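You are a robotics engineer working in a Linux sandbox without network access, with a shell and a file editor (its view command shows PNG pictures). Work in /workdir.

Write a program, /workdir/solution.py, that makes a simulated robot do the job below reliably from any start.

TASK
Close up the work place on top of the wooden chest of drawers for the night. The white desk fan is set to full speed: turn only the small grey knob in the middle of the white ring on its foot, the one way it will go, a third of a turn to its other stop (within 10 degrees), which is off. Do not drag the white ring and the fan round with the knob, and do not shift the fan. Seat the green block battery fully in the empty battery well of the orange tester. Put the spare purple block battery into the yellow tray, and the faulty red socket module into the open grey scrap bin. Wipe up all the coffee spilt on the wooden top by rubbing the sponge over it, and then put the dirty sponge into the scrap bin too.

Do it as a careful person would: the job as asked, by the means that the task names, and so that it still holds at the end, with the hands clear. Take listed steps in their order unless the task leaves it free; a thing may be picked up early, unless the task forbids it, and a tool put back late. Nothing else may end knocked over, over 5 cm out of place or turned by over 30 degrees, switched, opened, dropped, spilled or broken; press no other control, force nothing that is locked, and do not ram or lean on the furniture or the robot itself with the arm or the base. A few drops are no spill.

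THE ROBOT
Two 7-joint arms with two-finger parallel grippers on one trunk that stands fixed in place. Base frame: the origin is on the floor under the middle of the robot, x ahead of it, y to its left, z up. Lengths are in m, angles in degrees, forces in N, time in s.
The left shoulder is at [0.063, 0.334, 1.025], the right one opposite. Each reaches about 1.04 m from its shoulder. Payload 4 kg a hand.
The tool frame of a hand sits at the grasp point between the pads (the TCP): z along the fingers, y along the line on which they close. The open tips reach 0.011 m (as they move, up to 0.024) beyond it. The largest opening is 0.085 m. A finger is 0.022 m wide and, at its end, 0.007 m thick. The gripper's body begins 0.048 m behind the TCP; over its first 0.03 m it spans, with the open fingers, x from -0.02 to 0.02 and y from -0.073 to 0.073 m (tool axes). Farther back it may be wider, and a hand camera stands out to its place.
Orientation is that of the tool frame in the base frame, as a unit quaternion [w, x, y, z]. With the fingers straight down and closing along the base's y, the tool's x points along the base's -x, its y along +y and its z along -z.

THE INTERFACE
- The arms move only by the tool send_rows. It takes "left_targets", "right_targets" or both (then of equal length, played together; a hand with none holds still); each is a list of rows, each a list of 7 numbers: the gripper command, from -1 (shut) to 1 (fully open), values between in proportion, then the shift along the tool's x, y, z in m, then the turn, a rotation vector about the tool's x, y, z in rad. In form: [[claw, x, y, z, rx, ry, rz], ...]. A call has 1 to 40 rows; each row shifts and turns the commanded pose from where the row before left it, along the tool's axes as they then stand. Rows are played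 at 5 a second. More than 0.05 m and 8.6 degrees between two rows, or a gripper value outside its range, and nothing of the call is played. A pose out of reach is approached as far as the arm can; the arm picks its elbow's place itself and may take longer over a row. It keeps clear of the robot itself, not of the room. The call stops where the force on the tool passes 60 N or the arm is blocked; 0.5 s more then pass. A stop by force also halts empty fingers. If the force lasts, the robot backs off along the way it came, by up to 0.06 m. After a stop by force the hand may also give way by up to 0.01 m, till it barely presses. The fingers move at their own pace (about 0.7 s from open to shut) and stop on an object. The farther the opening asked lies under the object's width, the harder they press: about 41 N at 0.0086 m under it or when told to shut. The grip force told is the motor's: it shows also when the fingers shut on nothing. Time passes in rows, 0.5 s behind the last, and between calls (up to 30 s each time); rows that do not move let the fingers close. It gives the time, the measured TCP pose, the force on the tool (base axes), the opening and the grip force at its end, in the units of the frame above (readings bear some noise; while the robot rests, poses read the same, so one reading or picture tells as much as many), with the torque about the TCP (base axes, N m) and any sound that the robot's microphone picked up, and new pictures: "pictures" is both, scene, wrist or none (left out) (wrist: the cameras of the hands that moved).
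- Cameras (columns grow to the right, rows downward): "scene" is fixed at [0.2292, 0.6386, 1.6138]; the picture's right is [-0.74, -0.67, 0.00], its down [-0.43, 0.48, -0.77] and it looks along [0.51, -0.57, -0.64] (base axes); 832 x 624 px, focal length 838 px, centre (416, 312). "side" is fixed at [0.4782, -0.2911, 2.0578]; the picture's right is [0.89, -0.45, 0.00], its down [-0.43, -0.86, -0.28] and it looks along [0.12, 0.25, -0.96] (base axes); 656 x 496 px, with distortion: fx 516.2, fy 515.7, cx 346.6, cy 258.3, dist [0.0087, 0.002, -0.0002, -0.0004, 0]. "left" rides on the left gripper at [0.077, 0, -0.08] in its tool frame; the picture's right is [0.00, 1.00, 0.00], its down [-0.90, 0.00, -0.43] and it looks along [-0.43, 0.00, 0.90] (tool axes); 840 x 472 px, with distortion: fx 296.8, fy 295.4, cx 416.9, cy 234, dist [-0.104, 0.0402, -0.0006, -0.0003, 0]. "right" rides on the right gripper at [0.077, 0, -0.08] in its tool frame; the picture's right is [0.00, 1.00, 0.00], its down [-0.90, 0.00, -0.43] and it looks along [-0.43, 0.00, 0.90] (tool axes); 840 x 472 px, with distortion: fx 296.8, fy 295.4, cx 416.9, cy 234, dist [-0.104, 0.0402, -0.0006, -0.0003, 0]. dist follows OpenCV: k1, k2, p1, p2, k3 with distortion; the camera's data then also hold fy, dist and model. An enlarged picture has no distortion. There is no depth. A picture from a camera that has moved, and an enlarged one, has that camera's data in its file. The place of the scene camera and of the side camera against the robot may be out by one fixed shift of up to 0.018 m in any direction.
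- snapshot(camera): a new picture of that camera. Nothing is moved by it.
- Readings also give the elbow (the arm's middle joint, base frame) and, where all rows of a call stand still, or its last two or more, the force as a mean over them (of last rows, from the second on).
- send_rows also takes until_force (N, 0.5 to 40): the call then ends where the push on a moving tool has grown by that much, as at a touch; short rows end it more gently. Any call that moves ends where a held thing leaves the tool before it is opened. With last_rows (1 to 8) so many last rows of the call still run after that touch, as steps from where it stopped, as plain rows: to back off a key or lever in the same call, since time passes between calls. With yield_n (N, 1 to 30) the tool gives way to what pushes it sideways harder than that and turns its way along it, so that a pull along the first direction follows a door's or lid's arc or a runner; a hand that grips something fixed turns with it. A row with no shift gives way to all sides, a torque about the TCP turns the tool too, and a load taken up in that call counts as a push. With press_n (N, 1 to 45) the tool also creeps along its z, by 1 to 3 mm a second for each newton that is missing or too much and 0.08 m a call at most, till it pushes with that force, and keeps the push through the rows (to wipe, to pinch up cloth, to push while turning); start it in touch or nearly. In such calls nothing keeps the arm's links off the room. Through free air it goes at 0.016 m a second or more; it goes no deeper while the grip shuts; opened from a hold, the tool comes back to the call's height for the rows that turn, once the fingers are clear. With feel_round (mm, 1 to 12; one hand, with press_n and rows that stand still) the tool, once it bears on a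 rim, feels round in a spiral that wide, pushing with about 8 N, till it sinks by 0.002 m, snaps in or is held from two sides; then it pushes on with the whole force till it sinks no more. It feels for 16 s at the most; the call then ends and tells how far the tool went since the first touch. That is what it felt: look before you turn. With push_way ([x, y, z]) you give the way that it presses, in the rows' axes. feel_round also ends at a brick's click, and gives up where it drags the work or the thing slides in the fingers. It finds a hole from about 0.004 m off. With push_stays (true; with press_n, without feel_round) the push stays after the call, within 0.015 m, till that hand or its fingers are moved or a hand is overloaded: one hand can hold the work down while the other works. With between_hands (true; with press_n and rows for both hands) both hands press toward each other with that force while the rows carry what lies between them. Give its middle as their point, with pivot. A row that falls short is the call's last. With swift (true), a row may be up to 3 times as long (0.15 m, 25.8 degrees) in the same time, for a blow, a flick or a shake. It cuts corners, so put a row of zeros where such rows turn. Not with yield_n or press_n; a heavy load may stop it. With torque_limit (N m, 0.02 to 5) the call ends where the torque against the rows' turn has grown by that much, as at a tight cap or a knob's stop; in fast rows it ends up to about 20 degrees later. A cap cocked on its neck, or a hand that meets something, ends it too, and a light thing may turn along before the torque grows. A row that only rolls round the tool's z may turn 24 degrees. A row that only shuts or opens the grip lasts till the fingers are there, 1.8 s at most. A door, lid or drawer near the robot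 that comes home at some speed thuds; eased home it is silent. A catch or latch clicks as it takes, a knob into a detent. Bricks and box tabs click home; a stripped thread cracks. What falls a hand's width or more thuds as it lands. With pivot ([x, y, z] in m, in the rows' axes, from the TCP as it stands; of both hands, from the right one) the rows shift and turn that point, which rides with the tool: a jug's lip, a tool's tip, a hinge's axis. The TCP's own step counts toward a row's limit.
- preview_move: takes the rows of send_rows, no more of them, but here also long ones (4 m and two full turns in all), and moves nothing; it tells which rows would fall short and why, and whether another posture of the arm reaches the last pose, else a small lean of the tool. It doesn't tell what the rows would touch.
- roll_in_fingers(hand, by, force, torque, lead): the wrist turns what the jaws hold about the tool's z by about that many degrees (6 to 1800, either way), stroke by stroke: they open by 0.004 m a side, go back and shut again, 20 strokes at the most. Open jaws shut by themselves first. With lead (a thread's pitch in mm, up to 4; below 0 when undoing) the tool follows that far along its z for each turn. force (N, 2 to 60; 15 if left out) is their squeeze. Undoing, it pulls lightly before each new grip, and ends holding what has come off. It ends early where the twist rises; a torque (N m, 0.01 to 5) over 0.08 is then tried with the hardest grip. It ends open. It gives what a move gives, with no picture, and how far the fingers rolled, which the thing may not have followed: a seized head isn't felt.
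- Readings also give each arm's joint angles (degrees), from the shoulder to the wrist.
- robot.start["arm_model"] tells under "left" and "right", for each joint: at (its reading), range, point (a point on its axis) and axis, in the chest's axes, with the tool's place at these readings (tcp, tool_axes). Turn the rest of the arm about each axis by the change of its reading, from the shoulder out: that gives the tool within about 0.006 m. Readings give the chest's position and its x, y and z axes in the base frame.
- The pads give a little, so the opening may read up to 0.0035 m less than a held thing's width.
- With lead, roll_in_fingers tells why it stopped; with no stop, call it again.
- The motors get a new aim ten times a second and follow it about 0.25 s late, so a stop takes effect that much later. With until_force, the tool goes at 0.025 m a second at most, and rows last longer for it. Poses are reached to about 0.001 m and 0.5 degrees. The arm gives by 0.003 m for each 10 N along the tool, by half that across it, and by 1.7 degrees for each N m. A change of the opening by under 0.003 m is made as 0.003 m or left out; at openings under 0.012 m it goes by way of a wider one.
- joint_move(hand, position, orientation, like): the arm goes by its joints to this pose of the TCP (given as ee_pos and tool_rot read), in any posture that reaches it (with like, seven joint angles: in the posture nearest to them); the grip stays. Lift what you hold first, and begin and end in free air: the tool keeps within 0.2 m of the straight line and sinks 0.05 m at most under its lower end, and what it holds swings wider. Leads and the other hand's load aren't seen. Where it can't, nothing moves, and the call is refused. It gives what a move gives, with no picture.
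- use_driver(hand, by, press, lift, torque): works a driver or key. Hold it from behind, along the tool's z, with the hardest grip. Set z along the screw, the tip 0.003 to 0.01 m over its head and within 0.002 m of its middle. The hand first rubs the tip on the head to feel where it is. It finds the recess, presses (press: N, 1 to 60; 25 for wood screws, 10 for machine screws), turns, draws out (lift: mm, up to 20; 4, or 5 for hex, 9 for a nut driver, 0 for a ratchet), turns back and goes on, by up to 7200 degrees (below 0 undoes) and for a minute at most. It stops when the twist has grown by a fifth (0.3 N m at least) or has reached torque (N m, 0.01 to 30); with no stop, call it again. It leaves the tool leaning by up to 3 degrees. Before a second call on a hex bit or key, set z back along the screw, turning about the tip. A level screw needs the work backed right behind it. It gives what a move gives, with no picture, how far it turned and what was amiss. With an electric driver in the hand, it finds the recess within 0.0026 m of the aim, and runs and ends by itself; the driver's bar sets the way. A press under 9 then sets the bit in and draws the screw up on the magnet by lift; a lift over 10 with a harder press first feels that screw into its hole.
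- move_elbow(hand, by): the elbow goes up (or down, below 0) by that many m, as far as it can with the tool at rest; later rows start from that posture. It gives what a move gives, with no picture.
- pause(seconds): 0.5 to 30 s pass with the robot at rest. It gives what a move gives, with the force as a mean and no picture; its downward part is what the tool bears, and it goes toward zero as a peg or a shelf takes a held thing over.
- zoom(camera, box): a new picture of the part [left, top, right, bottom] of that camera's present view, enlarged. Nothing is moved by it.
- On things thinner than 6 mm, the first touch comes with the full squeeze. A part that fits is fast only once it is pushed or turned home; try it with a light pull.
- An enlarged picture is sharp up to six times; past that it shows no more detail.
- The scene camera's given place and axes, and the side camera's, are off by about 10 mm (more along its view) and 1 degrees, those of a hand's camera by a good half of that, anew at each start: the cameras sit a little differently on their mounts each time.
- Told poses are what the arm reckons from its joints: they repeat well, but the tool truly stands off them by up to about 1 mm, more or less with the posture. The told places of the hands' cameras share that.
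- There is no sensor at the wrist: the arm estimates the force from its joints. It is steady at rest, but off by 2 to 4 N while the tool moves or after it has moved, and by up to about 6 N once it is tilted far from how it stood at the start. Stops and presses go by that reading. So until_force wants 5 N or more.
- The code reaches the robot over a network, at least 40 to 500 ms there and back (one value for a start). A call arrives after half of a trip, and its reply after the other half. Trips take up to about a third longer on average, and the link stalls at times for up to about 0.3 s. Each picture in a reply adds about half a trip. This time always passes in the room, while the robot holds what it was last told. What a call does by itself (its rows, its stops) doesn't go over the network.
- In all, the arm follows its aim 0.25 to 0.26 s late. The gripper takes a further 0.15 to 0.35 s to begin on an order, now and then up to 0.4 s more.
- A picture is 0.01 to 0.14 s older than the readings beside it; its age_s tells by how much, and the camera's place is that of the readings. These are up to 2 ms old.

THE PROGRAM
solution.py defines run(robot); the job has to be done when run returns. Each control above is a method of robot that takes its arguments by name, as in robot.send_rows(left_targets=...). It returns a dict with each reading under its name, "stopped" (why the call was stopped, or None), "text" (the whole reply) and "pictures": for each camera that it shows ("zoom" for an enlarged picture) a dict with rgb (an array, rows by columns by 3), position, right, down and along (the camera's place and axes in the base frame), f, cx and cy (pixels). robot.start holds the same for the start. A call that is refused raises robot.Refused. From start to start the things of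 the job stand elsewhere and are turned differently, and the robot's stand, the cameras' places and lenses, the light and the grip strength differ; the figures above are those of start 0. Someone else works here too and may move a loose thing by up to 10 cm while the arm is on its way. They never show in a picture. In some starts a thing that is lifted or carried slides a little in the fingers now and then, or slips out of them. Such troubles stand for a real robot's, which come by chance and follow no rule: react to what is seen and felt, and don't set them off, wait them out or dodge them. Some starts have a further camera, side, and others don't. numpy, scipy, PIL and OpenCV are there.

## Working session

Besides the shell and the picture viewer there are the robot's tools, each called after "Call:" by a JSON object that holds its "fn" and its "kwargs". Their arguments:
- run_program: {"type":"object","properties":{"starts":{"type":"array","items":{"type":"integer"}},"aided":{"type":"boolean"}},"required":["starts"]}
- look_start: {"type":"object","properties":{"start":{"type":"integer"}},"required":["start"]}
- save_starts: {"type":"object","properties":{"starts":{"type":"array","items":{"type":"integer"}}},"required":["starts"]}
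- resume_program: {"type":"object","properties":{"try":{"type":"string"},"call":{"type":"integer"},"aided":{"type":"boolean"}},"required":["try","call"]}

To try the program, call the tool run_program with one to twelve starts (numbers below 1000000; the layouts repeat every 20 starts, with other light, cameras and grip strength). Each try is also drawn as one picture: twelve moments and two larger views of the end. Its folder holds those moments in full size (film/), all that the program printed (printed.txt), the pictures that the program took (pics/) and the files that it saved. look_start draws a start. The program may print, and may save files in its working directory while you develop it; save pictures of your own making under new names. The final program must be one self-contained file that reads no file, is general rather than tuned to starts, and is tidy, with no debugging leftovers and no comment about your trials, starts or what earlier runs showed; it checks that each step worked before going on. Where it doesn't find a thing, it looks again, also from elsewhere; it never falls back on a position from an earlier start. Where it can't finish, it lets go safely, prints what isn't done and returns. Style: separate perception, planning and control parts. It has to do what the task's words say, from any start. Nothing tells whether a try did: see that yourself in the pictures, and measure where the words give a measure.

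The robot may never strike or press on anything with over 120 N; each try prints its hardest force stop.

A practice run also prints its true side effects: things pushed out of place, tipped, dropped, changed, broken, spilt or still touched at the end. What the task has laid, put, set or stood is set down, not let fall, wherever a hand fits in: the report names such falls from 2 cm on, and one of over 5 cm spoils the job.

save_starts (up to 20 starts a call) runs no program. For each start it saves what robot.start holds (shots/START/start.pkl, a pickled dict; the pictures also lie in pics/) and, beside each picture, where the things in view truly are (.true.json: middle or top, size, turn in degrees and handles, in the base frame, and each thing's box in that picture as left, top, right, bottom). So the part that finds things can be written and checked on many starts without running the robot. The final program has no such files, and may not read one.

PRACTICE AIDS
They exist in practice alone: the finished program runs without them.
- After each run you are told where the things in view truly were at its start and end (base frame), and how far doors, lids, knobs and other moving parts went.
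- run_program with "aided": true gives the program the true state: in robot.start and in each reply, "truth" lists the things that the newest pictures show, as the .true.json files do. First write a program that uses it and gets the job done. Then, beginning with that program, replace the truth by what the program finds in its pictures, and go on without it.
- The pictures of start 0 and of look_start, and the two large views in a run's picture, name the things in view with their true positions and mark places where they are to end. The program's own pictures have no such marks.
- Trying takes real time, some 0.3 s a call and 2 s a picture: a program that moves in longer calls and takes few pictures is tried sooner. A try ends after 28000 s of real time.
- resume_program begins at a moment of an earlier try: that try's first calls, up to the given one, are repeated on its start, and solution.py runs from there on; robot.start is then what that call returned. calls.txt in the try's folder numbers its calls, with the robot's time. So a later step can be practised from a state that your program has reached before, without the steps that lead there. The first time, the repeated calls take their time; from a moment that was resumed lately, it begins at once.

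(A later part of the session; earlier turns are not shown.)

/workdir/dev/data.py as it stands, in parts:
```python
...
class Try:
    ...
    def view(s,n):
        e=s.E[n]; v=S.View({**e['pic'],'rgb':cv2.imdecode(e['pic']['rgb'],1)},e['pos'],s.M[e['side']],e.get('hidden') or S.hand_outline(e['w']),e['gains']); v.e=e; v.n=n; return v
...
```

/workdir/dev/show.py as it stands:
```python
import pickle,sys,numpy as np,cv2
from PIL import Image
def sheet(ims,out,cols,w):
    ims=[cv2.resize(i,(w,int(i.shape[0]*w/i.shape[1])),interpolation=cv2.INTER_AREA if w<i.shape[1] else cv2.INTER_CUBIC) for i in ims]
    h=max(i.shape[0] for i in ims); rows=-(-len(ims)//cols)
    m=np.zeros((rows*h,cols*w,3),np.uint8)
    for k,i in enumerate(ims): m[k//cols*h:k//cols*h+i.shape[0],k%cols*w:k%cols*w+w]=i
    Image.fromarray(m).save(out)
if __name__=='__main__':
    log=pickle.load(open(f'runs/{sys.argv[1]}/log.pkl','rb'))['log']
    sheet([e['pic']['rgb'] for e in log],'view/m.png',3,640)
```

```bash
cd /workdir && awk '/===== put the sponge/{f=1} f' runs/029_start233/log.txt | cut -c1-200 | tail -42; awk '/===== put the sponge/{f=1} f' runs/029_start220/log.txt | cut -c1-200 | head -24; cat dev/v.py; cat dev/data.py | head -60
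```

```text
[317|218] MISSED sponge 0.0744
[318|219]    . send l 1 [0.7334 0.3664 0.8666] [  0  49   2  67   5  50 -22] [1.0, -0.6, 1.6] 0.0744 0.0 
[320|220]    . send l 4 [0.7187 0.3599 0.9247] [  1  43   2  67   5  56 -22] [1.0, -1.3, 0.9] 0.0744 0.1 
[320|221]    relocate sponge 0.6 (array([ 0.3, -0.5,  0. ]), array([-0. , -0. , -0.1]))
[320|221] seen sponge ('err', array([ 1.5, -0.5,  0.1]), -0.2, 'tilt', None)
[320|221] plan sponge IntoBin left w60 p15 sk0 L28 c14 f12 at [0.907 0.221 0.889]
[322|223]    . send l 2 [0.717  0.3589 0.9342] [  1  42   2  66   5  57 -22] [1.1, 1.0, 0.9] 0.0744 0.0 
[322|224]    relocate sponge 0.7 (array([-0. ,  0.4,  0. ]), array([0. , 0. , 0.1]))
[322|224] seen sponge ('err', array([ 1.5, -0.1,  0.1]), -0.1, 'tilt', None)
[324|225]    . send l 3 [0.7269 0.3632 0.8958] [  0  46   2  67   5  53 -22] [1.5, -0.9, 0.0] 0.0744 0.1 
[324|226]    relocate sponge 0.7 (array([-0.3, -0.1,  0. ]), array([0., 0., 0.]))
[324|226] seen sponge ('err', array([ 1.2, -0.2,  0.1]), -0.1, 'tilt', None)
[326|227]    . send l 8 [0.7336 0.366  0.8669] [  0  49   2  67   5  50 -22] [2.1, -1.0, 2.4] 0.0744 0.1 
[326|228]    relocate sponge inf (array([ 0.5, -0.1,  0. ]), array([-0. , -0. , -0.1]))
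[326|228] seen sponge False
[328|229]    . send l 1 [0.7339 0.366  0.8683] [  0  48   2  67   5  50 -22] [0.6, -1.2, 3.0] 0.0532 4.0 
[330|230]    . send l 3 [0.7333 0.365  0.8792] [  0  48   2  67   4  51 -22] [0.7, -1.1, 0.5] 0.0528 3.3 
[331|231]    . send l 3 [0.7264 0.3628 0.908 ] [  1  45   2  66   4  54 -22] [-0.6, -1.0, -0.2] 0.0528 3.2 
[335|233]    . send l 13 [0.8657 0.2255 1.0469] [ 8 62 -2 11  5 80 -3] [-0.3, 0.2, 1.4] 0.0528 3.7 
[335|234]    relocate scrap bin 1.7 (array([-1.7,  1.8,  0. ]), array([ 0.,  0., -0.]))
[335|234] seen scrap bin ('err', array([ 0.4, -1.2,  0.6]), 0.0, 'tilt', 0)
[336|236]    . send l 2 [0.8745 0.2256 1.0285] [ 8 64 -2  8  5 80 -2] [0.0, -1.4, 0.9] 0.0528 3.4 
[344|237]    . send l 36 [0.9082 0.2193 0.8899] [ 8 71 -2 19  5 62 -4] [-0.5, -1.0, 4.3] 0.0532 3.6 
[344|238] release True (array([ 1.2, -2.1,  0.7]), array([ 0.1,  0.1, -0.1])) fall 12 {'centre': [0.878, 0.223, 0.873], 'top_z': 0.896}
[346|239]    . send l 1 [0.9077 0.2192 0.8875] [ 8 71 -2 20  5 62 -4] [0.6, -0.5, 2.0] 0.0624 0.5 
[348|241]    . send l 1 [0.9078 0.2193 0.8878] [ 8 71 -2 20  5 62 -4] [0.7, -0.2, 1.4] 0.0703 0.1 
[348|242]    stirred 809
[350|243]    . send l 2 [0.9039 0.2185 0.9098] [ 8 69 -2 19  5 64 -4] [0.1, -1.0, -0.3] 0.0703 0.0 
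[351|244]    . send l 1 [0.9039 0.2185 0.9098] [ 8 69 -2 19  5 64 -4] [0.1, -1.0, -0.1] 0.0616 0.3 
[353|246]    . send l 1 [0.9039 0.2186 0.9108] [ 8 69 -2 19  5 64 -4] [0.7, -1.2, 0.2] 0.0708 0.1 
[353|247]    stirred 571
[355|248]    . send l 1 [0.9039 0.2186 0.9106] [ 8 69 -2 18  5 64 -4] [0.7, -1.2, 0.2] 0.0708 0.1 
[356|249]    . send l 1 [0.9039 0.2187 0.9108] [ 8 69 -2 18  5 64 -4] [0.8, -1.3, 0.4] 0.0619 0.0 
[358|251]    . send l 1 [0.9039 0.2187 0.9106] [ 8 69 -2 18  5 64 -4] [0.8, -1.2, 0.1] 0.0708 0.0 
[358|252]    stirred 12
[360|253]    . send l 9 [0.8751 0.2238 1.0279] [ 8 64 -2 10  5 79 -3] [-1.4, -0.4, -0.3] 0.0708 0.1 
[360|254] after {'centre': [0.852, 0.215, 0.974], 'top_z': 1.015}
[360|255]    in bin sponge 3.48
[364|257]    . send l 12 [0.4904 0.4162 1.1094] [-14  17  -4  74   1  88  10] [0.7, -0.5, 0.1] 0.0712 0.0 
[365|258]    . send l 1 [0.4905 0.4216 1.1092] [-15  18  -4  74   1  89  11] [0.3, -0.3, 0.0] 0.0712 0.0 
[366|259]    . send l 1 [0.4898 0.4194 1.1104] [-14  17  -4  74   1  89  11] [0.1, -1.4, 1.0] 0.0712 0.0 
[366|259] real 906 cpu 19
[314|231] ===== put the sponge into the scrap bin
[314|231] plan on IntoBin left w60 p0 sk0 L22 c22 f20 at [0.866 0.195 0.891]
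[324|233]    . send l 35 [0.8244 0.2024 1.0507] [  8  60 -23  12  25  87 149] [-0.1, -0.2, -1.1] 0.0533 4.6 
[324|234]    relocate scrap bin 3.5 (array([3.3, 0.5, 0. ]), array([ 0. ,  0. , -0.3]))
[324|234] seen scrap bin ('err', array([-1.2,  0.3,  0.7]), -0.0, 'tilt', 0)
[326|236]    . send l 7 [0.8337 0.2011 1.0321] [  8  62 -23  10  25  86 149] [-0.1, -0.1, 0.1] 0.0533 4.5 
[334|237]    . send l 37 [0.8689 0.1955 0.8913] [  7  70 -22  21  25  69 146] [-0.1, 0.3, 0.6] 0.0535 5.0 
[334|238] release True (array([ 2.4,  0. , -0.2]), array([ 0. , -0.4,  0.1])) fall 20 {'centre': [0.877, 0.196, 0.877], 'top_z': 0.91}
[336|239]    . send l 1 [0.8696 0.1958 0.891 ] [  7  70 -22  21  25  69 146] [0.2, -0.1, 0.1] 0.0629 1.3 
[337|241]    . send l 1 [0.8697 0.1958 0.8914] [  7  70 -22  21  25  69 146] [0.3, -0.1, 0.3] 0.0708 0.0 
[337|242]    stirred 1580
[339|243]    . send l 2 [0.866  0.1968 0.9134] [  7  68 -22  20  25  72 147] [0.3, 0.0, -0.5] 0.0708 0.0 
[340|244]    . send l 1 [0.8663 0.197  0.9126] [  7  68 -22  20  25  72 147] [0.2, 0.0, -0.5] 0.0617 0.0 
[341|246]    . send l 1 [0.8663 0.197  0.9126] [  7  68 -22  20  25  71 147] [0.1, 0.0, -0.5] 0.0708 0.1 
[341|247]    stirred 0
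[344|248]    . send l 9 [0.8355 0.201  1.0312] [  9  64 -22   8  24  87 150] [0.4, 0.6, -0.5] 0.0708 0.1 
[344|249] after {'centre': [0.845, 0.204, 1.002], 'top_z': 1.029}
[344|250]    in bin sponge 2.95
[350|252]    . send l 27 [0.4931 0.4195 1.111 ] [-12  18  -1  73   1  89  11] [-1.2, -0.5, 0.1] 0.0708 0.0 
[351|253]    . send l 1 [0.49   0.4209 1.1096] [-13  17  -1  74   0  88  12] [-0.6, -1.6, -0.4] 0.0708 0.2 
[351|253] real 870 cpu 21
from data import *
ims=[]
for a in sys.argv[2:]:
    tag,ns=a.split(':'); T=Try(tag)
    for n in ns.split(','):
        v=T.view(int(n)); im=v.rgb.copy()
        for k,p in (v.e['poses'] or {}).items(): draw(v,S.carry(p,KIND[k].outline),im=im) if (S.carry(S.inverse(v.camera),S.carry(p,KIND[k].outline))[:,2]>0.03).all() else 0
        if v.e['load']: draw(v,S.carry(v.tool@v.e['held'],KIND[v.e['load']].outline),(0,255,255),im)
        ims.append(im)
sheet(ims,'/workdir/view/m.png',int(sys.argv[1]),1680//int(sys.argv[1]))
import pickle,glob,sys,os,time,numpy as np,importlib,cv2
np.set_printoptions(suppress=True,linewidth=200)
sys.path.insert(0,'/workdir/dev')
from show import sheet
def build():
    src=''.join(open(f).read() for f in sorted(glob.glob('/workdir/src/*.py')))
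    open('/workdir/dev/built.py','w').write(src); return src
build()
import built as S
S.say=lambda *a:None; S.delta=S.versus=S.describe=S.true_low=S.true_held=lambda *a:None
RUNS=sorted(glob.glob('/workdir/runs/009_*')+glob.glob('/workdir/runs/010_*'))
def load(run,cal=True):
    d=pickle.load(open(run+'/log.pkl','rb')); M={h:S.Mount(d['start'],h) for h in('left','right')}
    if cal and os.path.exists(run+'/cal.pkl'):
        c=pickle.load(open(run+'/cal.pkl','rb'))
        for h in M: M[h].pose=c[h]
        d['z']=c['z']
    V=[];g=None
    for e in d['log']:
        v=S.View(e['pic'],e['pos'],M[e['side']],S.hand_outline(e['w']),gains=g if e['tag'].endswith('z') else None); g=v.gains; v.tag=e['tag']; v.truth=e['truth']; V.append(v)
    T={}
    for e in [d['start']]+d['log']:
        for t in e['truth'] or []: T.setdefault((t['name'],tuple(np.round(t.get('centre',t.get('top')),2))),t)
    d.update(M=M,V=V,T=list(T.values())); return d
def tr(d,name): return [t for t in d['T'] if t['name'].endswith(name)]
KIND={k.name:k for k in (S.GREEN,S.PURPLE,S.MODULE,S.SPONGE,S.TRAY,S.TESTER,S.BIN)}
TN={'green battery':'block battery','purple battery':'block battery','red module':'socket module','sponge':'sponge','tray':'parts tray','scrap bin':'scrap bin','tester':'continuity tester'}
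class Try:
    def __init__(s,tag):
        s.dir=sorted(glob.glob(f'/workdir/runs/*{tag}'))[-1]; d=s.d=pickle.load(open(s.dir+'/log.pkl','rb'))
        s.M={h:S.Mount(d['start'],h) for h in('left','right')}
        for h in s.M: s.M[h].pose=d['mounts'][h]
        s.E={e['n']:e for e in d['pics']}; s.table=S.Table(**d['scene']['table']); s.name=s.dir[-12:]
    def view(s,n):
        e=s.E[n]; v=S.View({**e['pic'],'rgb':cv2.imdecode(e['pic']['rgb'],1)},e['pos'],s.M[e['side']],e.get('hidden') or S.hand_outline(e['w']),e['gains']); v.e=e; v.n=n; return v
    def scene(s,n):
        c=s.d['scene']; return S.Scene(s.table,c['fan'],{KIND[k]:p for k,p in s.E[n]['poses'].items()},c['clutter'],c['tray_contents'])
    def truth(s,n,kind,near):
        ts=s.E[n]['truth'].get(TN[kind.name],[]); return min(ts,key=lambda t:S.length(np.array(t['centre'])-near),default=None)
    def find(s,word):
        import re
        return [int(re.match(r'\[\d+\|(\d+)\]',l).group(1)) for l in open(s.dir+'/log.txt') if re.search(word,l)]
def draw(v,pts,col=(255,0,255),im=None):
    im=v.rgb.copy() if im is None else im
    h=cv2.convexHull(v.pixels(pts).astype(np.int32)); cv2.polylines(im,[h],True,col,1); return im
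```

```bash
cd /workdir/dev && python3 - <<'E'
from data import *
for tag in ('029_start220','029_start233','029_start235','029_start229'):
    T=Try(tag); print(tag,[n for n in T.E][-12:])
E
ls ../runs/029_start220 ../runs/029_start220/film; ls ../runs/029_start220/pics | tail -12
```

```text
029_start220 [190, 194, 196, 198, 228, 231, 234, 240, 242, 245, 247, 250]
029_start233 [221, 224, 226, 228, 234, 240, 242, 245, 247, 250, 252, 255]
029_start235 [221, 223, 226, 229, 231, 233, 241, 247, 249, 252, 254, 257]
029_start229 [255, 258, 260, 263, 265, 268, 270, 273, 275, 278, 280, 285]
../runs/029_start220:
calls.txt
film
film.png
log.pkl
log.txt
pics
printed.txt
solution.py

../runs/029_start220/film:
00_0s.png
01_23s.png
02_44s.png
03_75s.png
04_100s.png
05_119s.png
06_145s.png
07_173s.png
08_204s.png
09_261s.png
10_308s.png
11_351s.png
273_left.json
273_left.png
275_left.json
275_left.png
278_left.json
278_left.png
280_left.json
280_left.png
283_left.json
283_left.png
284_left.json
284_left.png
```

```bash
cd /workdir/dev && python3 - <<'E'
from data import *
ims=[]
for tag,ns in (('029_start233',(234,240,242,247,252,255)),('029_start220',(234,240,242,245,247,250))):
    T=Try(tag)
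    for n in ns: ims.append(T.view(n).rgb[60:, 150:690].copy())
sheet(ims,'/workdir/view/m.png',3,540)
E
```

```text
(no output)
```

View /workdir/view/m.png

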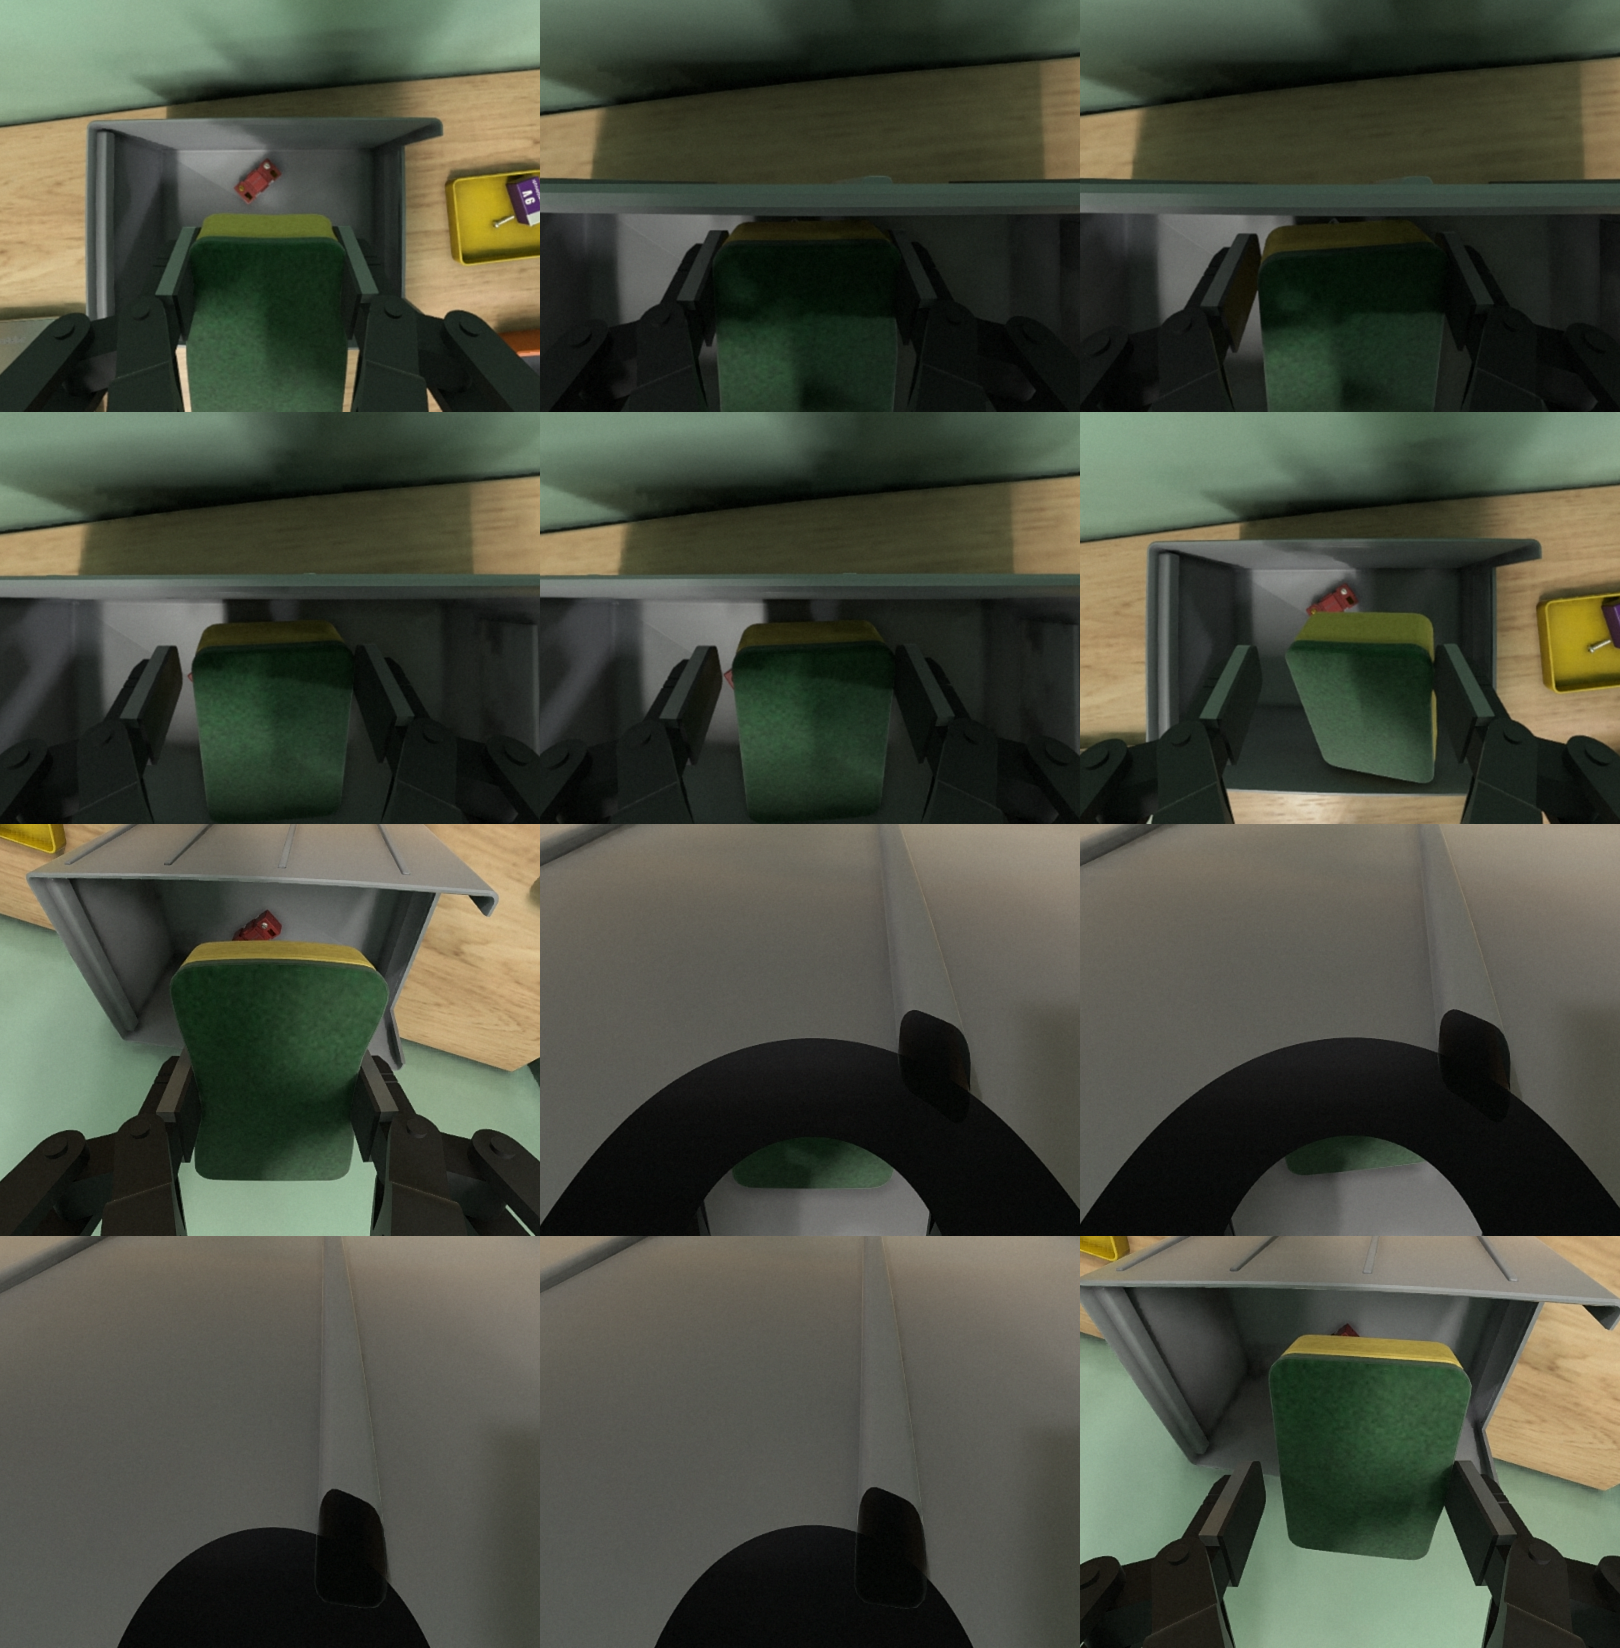

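```bash
cd /workdir && for d in runs/029_*; do echo "== $d $(grep -c stirred $d/log.txt)"; awk '/===== wipe up/{f=1} f' $d/log.txt | grep -B1 -A3 -E '\] release' | grep -E 'send|stirred' | sed -E 's/.*\] \[([^]]*)\] ([0-9.]+) ([0-9.]+).*/\2:\3/; s/.*stirred/st/' | tr '\n' ' '; echo; done; echo; grep -h -B7 'RESULT B' runs/031_*/log.txt | grep -E ' 0\.06[0-9]+ [0-9.]+ *$' | grep send | sed -E 's/.*\] \[([^]]*)\] ([0-9.]+) ([0-9.]+).*/\2:\3/' | tr '\n' ' '; echo;  grep -h 'RESULT' runs/031_start213/log.txt; ls runs | tail -50 | tr '\n' ' '
```

```text
== runs/029_start220 2
0.0535:5.0 0.0629:1.3 0.0708:0.0 st 1580 
== runs/029_start221 3
0.0536:3.9 0.0624:1.4 0.0712:0.1 st 0 0.0536:4.6 0.0624:1.3 0.0712:0.1 st 821 
== runs/029_start225 2
0.0535:3.2 0.0619:0.8 0.0713:0.0 st 2962 
== runs/029_start228 1
0.054:3.8 0.0623:1.3 0.0716:0.2 st 0 
== runs/029_start229 12
0.0536:3.9 0.062:1.3 0.0712:0.1 st 2648 
== runs/029_start230 3
0.054:5.3 0.0623:1.5 0.0716:0.1 st 3 0.0533:3.1 0.0626:0.9 0.0709:0.0 st 6810 
== runs/029_start231 2
0.0526:3.2 0.0624:0.7 0.0714:0.1 st 9105 
== runs/029_start232 2
0.0536:4.9 0.062:1.0 0.0712:0.0 st 13 0.0532:2.2 0.0624:0.5 0.0712:0.0 st 0 
== runs/029_start233 4
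0.0532:4.9 0.0612:1.9 0.0712:0.0 st 14 0.0532:3.6 0.0624:0.5 0.0703:0.1 st 809 
== runs/029_start235 3
0.054:3.9 0.0625:1.7 0.071:0.0 st 0 0.0536:3.6 0.0622:1.5 0.071:0.1 st 6518 
== runs/029_start238 1
0.0532:4.6 0.0624:1.2 0.0704:0.0 st 0 
== runs/029_start239 3
0.0536:5.0 0.0619:1.5 0.0711:0.1 st 0 0.0532:3.4 0.0623:1.1 0.0714:0.0 st 7032 

0.0629:0.9 0.062:0.8 0.0624:1.3 0.0624:1.6 0.0624:0.8 0.0628:0.9 0.0624:0.6 0.0624:0.7 0.062:1.9 0.0624:0.8 0.0623:1.2 0.0619:0.9 0.0626:1.0 0.0619:1.6 0.0623:1.3 0.0624:1.1 0.0624:0.9 0.0621:0.8 0.0624:1.3 0.0624:1.7 0.0625:0.8 0.0615:0.3 0.0625:0.8 0.0625:0.1 0.062:0.4 0.062:1.3 0.0624:1.1 0.062:1.6 0.062:1.3 0.0624:1.4 
[81|41] RESULT A free 0.856 p 0 x 36 tilt 13 -14 gap 0.008
[100|56] RESULT B free 0.856 p 15 x 1 tilt 6 7 gap 0.015
[117|68] RESULT A free 0.856 p 0 x 0 tilt 21 -6 gap 0.015
[132|80] RESULT A free 0.856 p 15 x -34 tilt 6 -11 gap -0.002
[155|96] RESULT B free 0.856 p 30 x 32 tilt 34 6 gap 0.015
[176|108] RESULT A free 0.856 p 0 x -36 tilt 26 -3 gap 0.015
[192|120] RESULT A free 0.856 p 15 x -18 tilt 21 -6 gap 0.008
[220|136] RESULT B free 0.856 p 0 x 36 tilt 32 13 gap 0.002
[243|149] RESULT A free 0.856 p 0 x -36 tilt 15 3 gap 0.002
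[268|163] RESULT A free 0.856 p 30 x -15 tilt 17 12 gap 0.002
[286|177] RESULT B free 0.856 p 30 x 32 tilt 8 10 gap 0.008
[311|191] RESULT A free 0.856 p 15 x 34 tilt 12 11 gap -0.002
[334|204] RESULT A free 0.856 p 30 x 32 tilt 10 -1 gap 0.002
[360|219] RESULT B free 0.856 p 15 x -36 tilt 12 -13 gap 0.002
[375|231] RESULT A free 0.856 p 30 x -32 tilt 8 2 gap -0.002
022_start187 022_start189 022_start190 022_start192 022_start194 022_start197 022_start198 023_start190 024_start190 025_start190 026_start200 026_start201 026_start203 026_start204 026_start206 026_start207 026_start209 026_start210 026_start212 026_start213 026_start216 026_start218 027_start210 028_start201 028_start204 028_start207 028_start209 028_start212 028_start213 028_start216 028_start218 029_start220 029_start221 029_start225 029_start228 029_start229 029_start230 029_start231 029_start232 029_start233 029_start235 029_start238 029_start239 030_start213 031_start200 031_start207 031_start209 031_start212 031_start213 031_start216 
```

```bash
cd /workdir && sed -n 1,330p src/c_planning.py
```

```text
# ======================================================================================
# Planning
# ======================================================================================

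SIDES = ('right', 'left')
BIN_INSIDE = np.array([0.067, 0.097])
FINGER_ROOM, RELEASE_ROOM = 0.02, 0.011
HOVER = 0.07
CAMERA = np.array([0.077, 0.0, -0.08])
REGRASP_COST = 0.018


@dataclass
class Solid:
    """A box or an upright cylinder that the hand keeps a margin from."""
    pose: np.ndarray
    size: tuple
    margin: float
    cylinder: bool = False
    rounding: float = 0.0

    def distance(self, points):
        local = np.abs((points - self.pose[:3, 3].astype(np.float32)) @ self.pose[:3, :3].astype(np.float32))
        half = np.array(self.size, np.float32) / 2 - self.rounding
        if self.cylinder:
            beyond = [np.hypot(local[..., 0], local[..., 1]) - half[0], local[..., 2] - half[2]]
        else:
            beyond = [local[..., k] - half[k] for k in range(3)]
        outside = np.sqrt(sum(np.maximum(part, 0) ** 2 for part in beyond))
        return outside + np.minimum(np.max(beyond, axis=0), 0) - self.rounding - self.margin


def walls(pose, size, thickness, margin):
    long, wide, high = size
    return [Solid(pose @ frame(sign * (size[k] - thickness[k]) / 2 * axis), wall, margin)
            for k, (axis, wall) in enumerate([(X, (thickness[0], wide, high)), (Y, (long, thickness[1], high))])
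            for sign in (-1, 1)]


@dataclass
class Scene:
    """What is known of the work place."""
    table: Table
    fan: np.ndarray = None
    poses: dict = field(default_factory=dict)
    clutter: list = field(default_factory=list)
    tray_contents: list = field(default_factory=list)
    coffee: np.ndarray = field(default_factory=lambda: np.zeros((0, 3)))
    shunned: list = field(default_factory=list)

    def misgivings(self, tools):
        """The cost of tool poses that are like ones in which the hand has failed."""
        cost = np.zeros(tools.shape[:-2])
        for failed in self.shunned:
            gap = tools - failed
            cost += 0.02 * ((length(gap[..., :3, 3]) < 0.015) & (length(gap[..., :3, :3]).max(axis=-1) < 0.3))
        return cost

    def others(self, kind):
        return {other: pose for other, pose in self.poses.items() if other is not kind}

    def hulls(self):
        things = [hull_of(pose, kind.size) for kind, pose in self.poses.items()]
        return things + ([] if self.fan is None else fan_hulls(self.fan))

    def solids(self, without=()):
        table, middle = self.table, (self.table.low + self.table.high) / 2
        depth, width = table.high - table.low
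        solids = [Solid(upright(table.high[0] + 0.1, middle[1], 1.0), (0.2, 3.0, 2.0), 0.0)]
        solids += [Solid(upright(middle[0], middle[1] + side * (width / 2 + 0.1), 1.0), (depth, 0.2, 2.0), 0.0)
                   for side in (-1, 1)]
        if 'table' not in without:
            solids.append(Solid(upright(*middle, table.height - 0.3), (depth + 0.02, width, 0.6), 0.001))
        solids += [Solid(pose, size, 0.003) for pose, size in self.clutter]
        if self.fan is not None and 'fan' not in without:
            solids += self.fan_solids()
        for kind, pose in self.poses.items():
            if kind in without:
                continue
            if kind is BIN:
                solids += walls(pose, kind.size, (0.005, 0.016), 0.004)
            elif kind is TRAY:
                solids += walls(pose, kind.size, (0.003, 0.003), 0.002)
                solids.append(Solid(pose @ frame((0, 0, -0.007)), (0.12, 0.09, 0.002), 0.0))
                solids += [Solid(place, size, 0.001) for place, size in self.tray_contents]
            elif kind is TESTER:
                solids.append(Solid(pose, kind.size, 0.002, rounding=0.003))
                solids.append(Solid(pose @ frame((0, -0.018, 0.02)), (0.11, 0.03, 0.014), 0.003))
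                solids.append(Solid(pose @ frame((0.012, 0.022, 0.02)), (0.018, 0.018, 0.012), 0.002))
            else:
                solids.append(Solid(pose, kind.size, 0.002))
        return solids

    def fan_solids(self):
        def part(offset, diameter, height, margin, level=False, rounding=0.0):
            pose = self.fan @ frame(offset, spin(Y, 90.0 * level))
            return Solid(pose, (diameter, diameter, height), margin, True, rounding)
        return [part((KNOB_TO_FOOT, 0, 0.011), 2 * FOOT_RADIUS, 0.022, 0.002, rounding=0.008),
                part((0, 0, 0.03), 0.076, 0.06, 0.003),
                part((0.09, 0, 0.12), 0.06, 0.24, 0.005),
                part((0.033, 0, 0.265), 0.274, 0.1, 0.01, True, 0.04),
                part((0.13, 0, 0.265), 0.13, 0.14, 0.01, True, 0.02)]


def hand_spheres(opening):
    """The hand and wrist as spheres in the tool frame: x, y, z and radius."""
    half, tip = 500 * opening, 1000 * fingertip(opening)
    link = np.linspace((half + 26, tip - 49), (61, -62 - 0.66 * half), 4)
    finger = [((-7.5, 0, 7.5), [half + 3.5], tip - np.arange(3.5, 38, 6.5), 3.6),
              ((-4, 4), [half + 7], tip - np.arange(14, 40, 8), 7),
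              ((-11, 0, 11), [half + 10], (tip - 46, tip - 58), 8),
              ((-6, 6), [half + 18], [tip - 44], 8)] + [((-7, 7), [y], [z], 8) for y, z in link]
    groups = finger + [(xs, -np.array(ys), zs, radius) for xs, ys, zs, radius in finger] + [
        ([0], (-36, -12, 12, 36), (-68, -88), 21), ((-22, 22), (-14, 0, 14), [-86], 10),
        ((-20, 20), (-19, 19), (-96, -108), 12), ((-26, 26), [0], (-96, -108), 12),
        ([0], [0], (-125, -150, -180, -210), 40), ([0], [0], (-245, -280, -315), 50),
        ([-49], (-12, 0, 12), (-91, -103, -116), 8),
        ((72, 91), (-15, 0, 15), (-91, -109), 9), ([52], [0], [-116], 16),
        ((45, 63), (-30, 0, 30), [-153], 17)]
    return np.array([(*centre, radius) for *axes, radius in groups for centre in itertools.product(*axes)]) / 1000


def box_spheres(pose, size):
    radius = min(size) / 4
    axes = [np.linspace(radius - side / 2, side / 2 - radius, int(np.ceil(side / radius / 1.8))) for side in size]
    centres = carry(pose, list(itertools.product(*axes)))
    return np.column_stack([centres, np.full(len(centres), radius)])


def clearance(poses, spheres, solids, most=0.03):
    """For each pose, the least room between some spheres and the solids' margins."""
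    least = np.full(len(poses), most)
    radii = spheres[:, 3].astype(np.float32)
    for first in range(0, len(poses), 400):
        centres = carry(poses[first:first + 400], spheres[:, :3]).astype(np.float32)
        middle = (centres.max(axis=0) + centres.min(axis=0)) / 2
        spread = length(centres.max(axis=0) - middle) + radii
        for solid in solids:
            near = solid.distance(middle) - spread < most
            if near.any():
                room = (solid.distance(centres[:, near]) - radii[near]).min(axis=1)
                least[first:first + 400] = np.minimum(least[first:first + 400], room)
    return least


def joint_angles(side, poses):
    """The joint angles that give tool poses with the elbow at its highest."""
    elbow = elbow_offset(side, poses)
    upper, fore = elbow / UPPER_ARM, wrist_offset(side, poses) - elbow
    fore = fore / length(fore)[..., None]
    azimuth = heading(wrist_offset(side, poses))
    across = direction(azimuth + 90)
    wrist = np.stack([np.cross(across, fore), across, fore], -2) @ poses[..., :3, :3]
    sign = 1 if side == 'right' else -1
    return np.stack([sign * azimuth,
                     np.degrees(np.arctan2((upper * direction(azimuth)).sum(-1), upper[..., 2])),
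                     np.zeros_like(azimuth),
                     np.degrees(np.arccos(np.clip((upper * fore).sum(-1), -1, 1))),
                     -sign * heading(wrist[..., 2]),
                     np.degrees(np.arccos(np.clip(wrist[..., 2, 2], -1, 1))),
                     sign * heading(wrist[..., 2, :])], -1)


def strain(side, poses):
    """The cost of holding tool poses: infinite where the arm cannot or should not."""
    joints, span = joint_angles(side, poses), length(wrist_offset(side, poses))
    shoulder, roll, bend, twist = joints[..., 1], np.abs(joints[..., 4]), joints[..., 5], np.abs(joints[..., 6])
    wound = np.abs(winding(side, poses) - 180)
    possible = ((span < REACH) & (span > 0.3) & (shoulder > 9) & (bend < 108) & (roll < 105)
                & (twist < 158) & (wound < 160))
    cost = (0.1 * np.maximum(span - 0.7, 0) + 1e-4 * np.maximum(np.maximum(twist, wound) - 135, 0)
            + 1e-4 * np.maximum(roll - 60, 0) + 2e-4 * np.maximum(25 - bend, 0))
    return np.where(possible, cost, np.inf)


def tightness(room):
    return np.where(room < 0, np.inf, 0.8 * np.maximum(0.006 - room, 0))


# ---- Ways through the air ----

def within_reach(side, poses):
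    """Draws poses toward the shoulder, at their height, as far as the arm's reach asks."""
    wrist = wrist_offset(side, poses)
    excess = length(wrist[..., :2]) - np.sqrt(np.maximum(REACH ** 2 - wrist[..., 2] ** 2, 0))
    return shifted(poses, -np.maximum(excess, 0)[..., None] * direction(heading(wrist)))


def chain(side, waypoints, step, turn):
    return np.vstack([within_reach(side, interpolate(side, a, b, step, turn))
                      for a, b in zip(waypoints, waypoints[1:])])


def route(side, start, end, spheres, solids, beyond=-np.inf):
    """Waypoints from start to end that keep clear of the solids, as low and short as may be.

    The hand would rather stay beyond an x, so that what it holds stays over the top.
    """
    def raised(pose, height, front=np.inf):
        offset = max(height - pose[2, 3], 0) * Z + min(front - pose[0, 3], 0) * X
        return within_reach(side, shifted(pose, offset))

    def price(waypoints):
        path = chain(side, waypoints, 0.012, 4.0)
        room = clearance(path, spheres, solids)
        if room.min() < needed:
            return np.inf
        awkward = np.mean(~np.isfinite(strain(side, path)) | (path[:, 0, 3] < beyond))
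        return length(np.diff(path[:, :3, 3], axis=0)).sum() + np.maximum(0.022 - room, 0).sum() * 4 + 0.3 * awkward

    needed = min(0.004, clearance(np.array([start, end]), spheres, solids).min() - 0.0005)
    low = min(start[2, 3], end[2, 3])
    options = [[start, end]] + [[start, raised(start, low + rise, front), raised(end, low + rise, front), end]
                                for rise in (0.03, 0.06, 0.1, 0.15) for front in (np.inf, 0.62)]
    random = np.random.default_rng(0)
    for _ in range(8):
        prices = [price(waypoints) for waypoints in options]
        if min(prices) < np.inf:
            return options[int(np.argmin(prices))]
        options = [[start] + [within_reach(side, shifted(pose, random.uniform((-0.18, -0.15, 0), (0.03, 0.15, 0.2))))
                              for pose in (start, end)] + [end] for _ in range(15)]
    raise Trouble('no clear way for the hand')


def vantage(side, points, scene, now, spheres, sees, away_from, beyond):
    """A tool pose from which the hand's camera shows many of some points.

    sees tells which points of the tool frame the camera shows. Gives the cost and the pose, or None.
    """
    target = (points.min(axis=0) + points.max(axis=0)) / 2
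    azimuth = heading(target - SHOULDER[side])
    yaw, lean, slant, way, far = np.array(list(itertools.product(
        range(40, 321, 35), (0, 20, 40), (0.1, 0.4, 0.8), range(0, 360, 45), (0.22, 0.3)))).T
    eyes = target + far[:, None] * (Z + slant[:, None] * direction(way))
    poses = tool_pose(eyes, azimuth + yaw, lean, azimuth) @ frame(-CAMERA)
    cost = (strain(side, poses) + 0.006 * slant ** 2 + 0.02 * far + 0.02 * (poses[:, 0, 3] < beyond)
            + 0.01 * length(poses[:, :3, 3] - now[:3, 3]) + 3e-5 * np.abs(winding(side, poses) - winding(side, now)))
    for other in away_from:
        cost += 0.4 * np.maximum(0.1 - length(eyes - other), 0)
    shown = sees(carry(inverse(poses), points))
    best = np.argsort(cost - 0.06 * shown.mean(axis=1))[:200]
    solids = scene.solids()
    best = best[np.isfinite(cost[best]) & (clearance(poses[best], spheres, solids) > 0.015)]
    lines = np.linspace(eyes[best, None], points + 0.008 * Z, 30)[8:].astype(np.float32)
    for solid in solids:
        shown[best] &= solid.distance(lines).min(axis=0) > 0
    best = best[shown[best].any(axis=1)]
    cost -= 0.06 * shown.mean(axis=1)
    return min(((cost[k], poses[k]) for k in best), key=lambda option: option[0], default=None)


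# ---- Taking things and letting them go ----

@dataclass
class Grasp:
    """A way to hold a thing: its pose in the tool frame, and its width between the pads."""
    held: np.ndarray
    width: float
    cost: float
    side: str = None
    skew: float = 0.0
    room: float = FINGER_ROOM

    def tool(self, pose):
        """Where the hand takes a thing; closing turns the thing by the skew."""
        return turned(pose, self.skew) @ inverse(self.held)

    def made(self, tool, pose):
        """The grasp that comes about where the fingers close on a thing and centre it."""
        return replace(self, held=frame((inverse(tool) @ pose)[:3, 3] * (1, 0, 1), self.held[:3, :3]))


@dataclass
class Release:
    """Where the hand lets go, and where it comes from and goes back to."""
    pose: np.ndarray
    entry: np.ndarray
    cost: float
    fall: float = 0.0


@dataclass
class Transfer:
    grasp: Grasp
    release: Release
    goal: object

    @property
    def cost(self):
        return self.grasp.cost + self.release.cost

    @property
    def place(self):
        return self.release.pose @ self.grasp.held


def grip_opening(kind, width):
    """The opening at which a thing of some width is held; foam that is squeezed hard would cling."""
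    return 0.87 * width if kind is SPONGE else width


def grasps_of(kind, pose, gaps=(0.004,), pitches=(0, 15, 30, 45, 60), shares=(0, 0.5, 1)):
    """Grasps on a resting thing; the fingertips stay a gap above its underside."""
    size, up = np.array(kind.size), np.abs(pose[2, :3]).argmax()
    pad = np.array(list(itertools.product(np.arange(-0.01, 0.011, 0.002), [0], -np.arange(0.001, 0.036, 0.002))))
    grasps = []
    for closing, along in itertools.permutations(set(range(3)) - {up}):
        width, slack = size[closing], size[along] / 2 - 0.009
        if width > 0.065:
            continue
        tip = fingertip(grip_opening(kind, width))
        for sign, gap, pitch, share in itertools.product(
                (-1, 1), gaps, {s * p for p in pitches for s in (-1, 1)},
                {s * p for p in shares for s in (-1, 1)} if slack > 0.008 else [0]):
            across = sign * pose[:3, closing]
            rotation = np.column_stack([np.cross(across, -Z), across, -Z]) @ spin(Y, pitch)
            rise = gap + 0.011 * abs(rotation[2, 0]) - 0.006 * rotation[2, 2] - size[up] / 2
            point = pose[:3, 3] + share * slack * pose[:3, along] + rise * Z
            held = inverse(frame(point - (tip - 0.006) * rotation[:, 2], rotation)) @ pose
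            touching = (np.abs(carry(inverse(held), pad + tip * Z)) < size / 2).all(axis=1).sum() * 4e-6
            deepest = carry(held, box_corners(-size / 2, size / 2))[:, 2].min()
            if touching > 0.9e-4 and deepest > -0.04 and rotation[2, 0] > -0.55:
                cost = (0.005 * (pitch / 60) ** 2 + 0.003 * abs(share) + 0.008 * (width > size[along])
                        + 0.006 * max(-rotation[2, 0], 0))
                grasps.append(Grasp(held, width, cost + 20 * max(2.4e-4 - touching, 0),
                                    room=0.014 if kind is SPONGE else FINGER_ROOM))
    return sorted(grasps, key=lambda grasp: grasp.cost)
```

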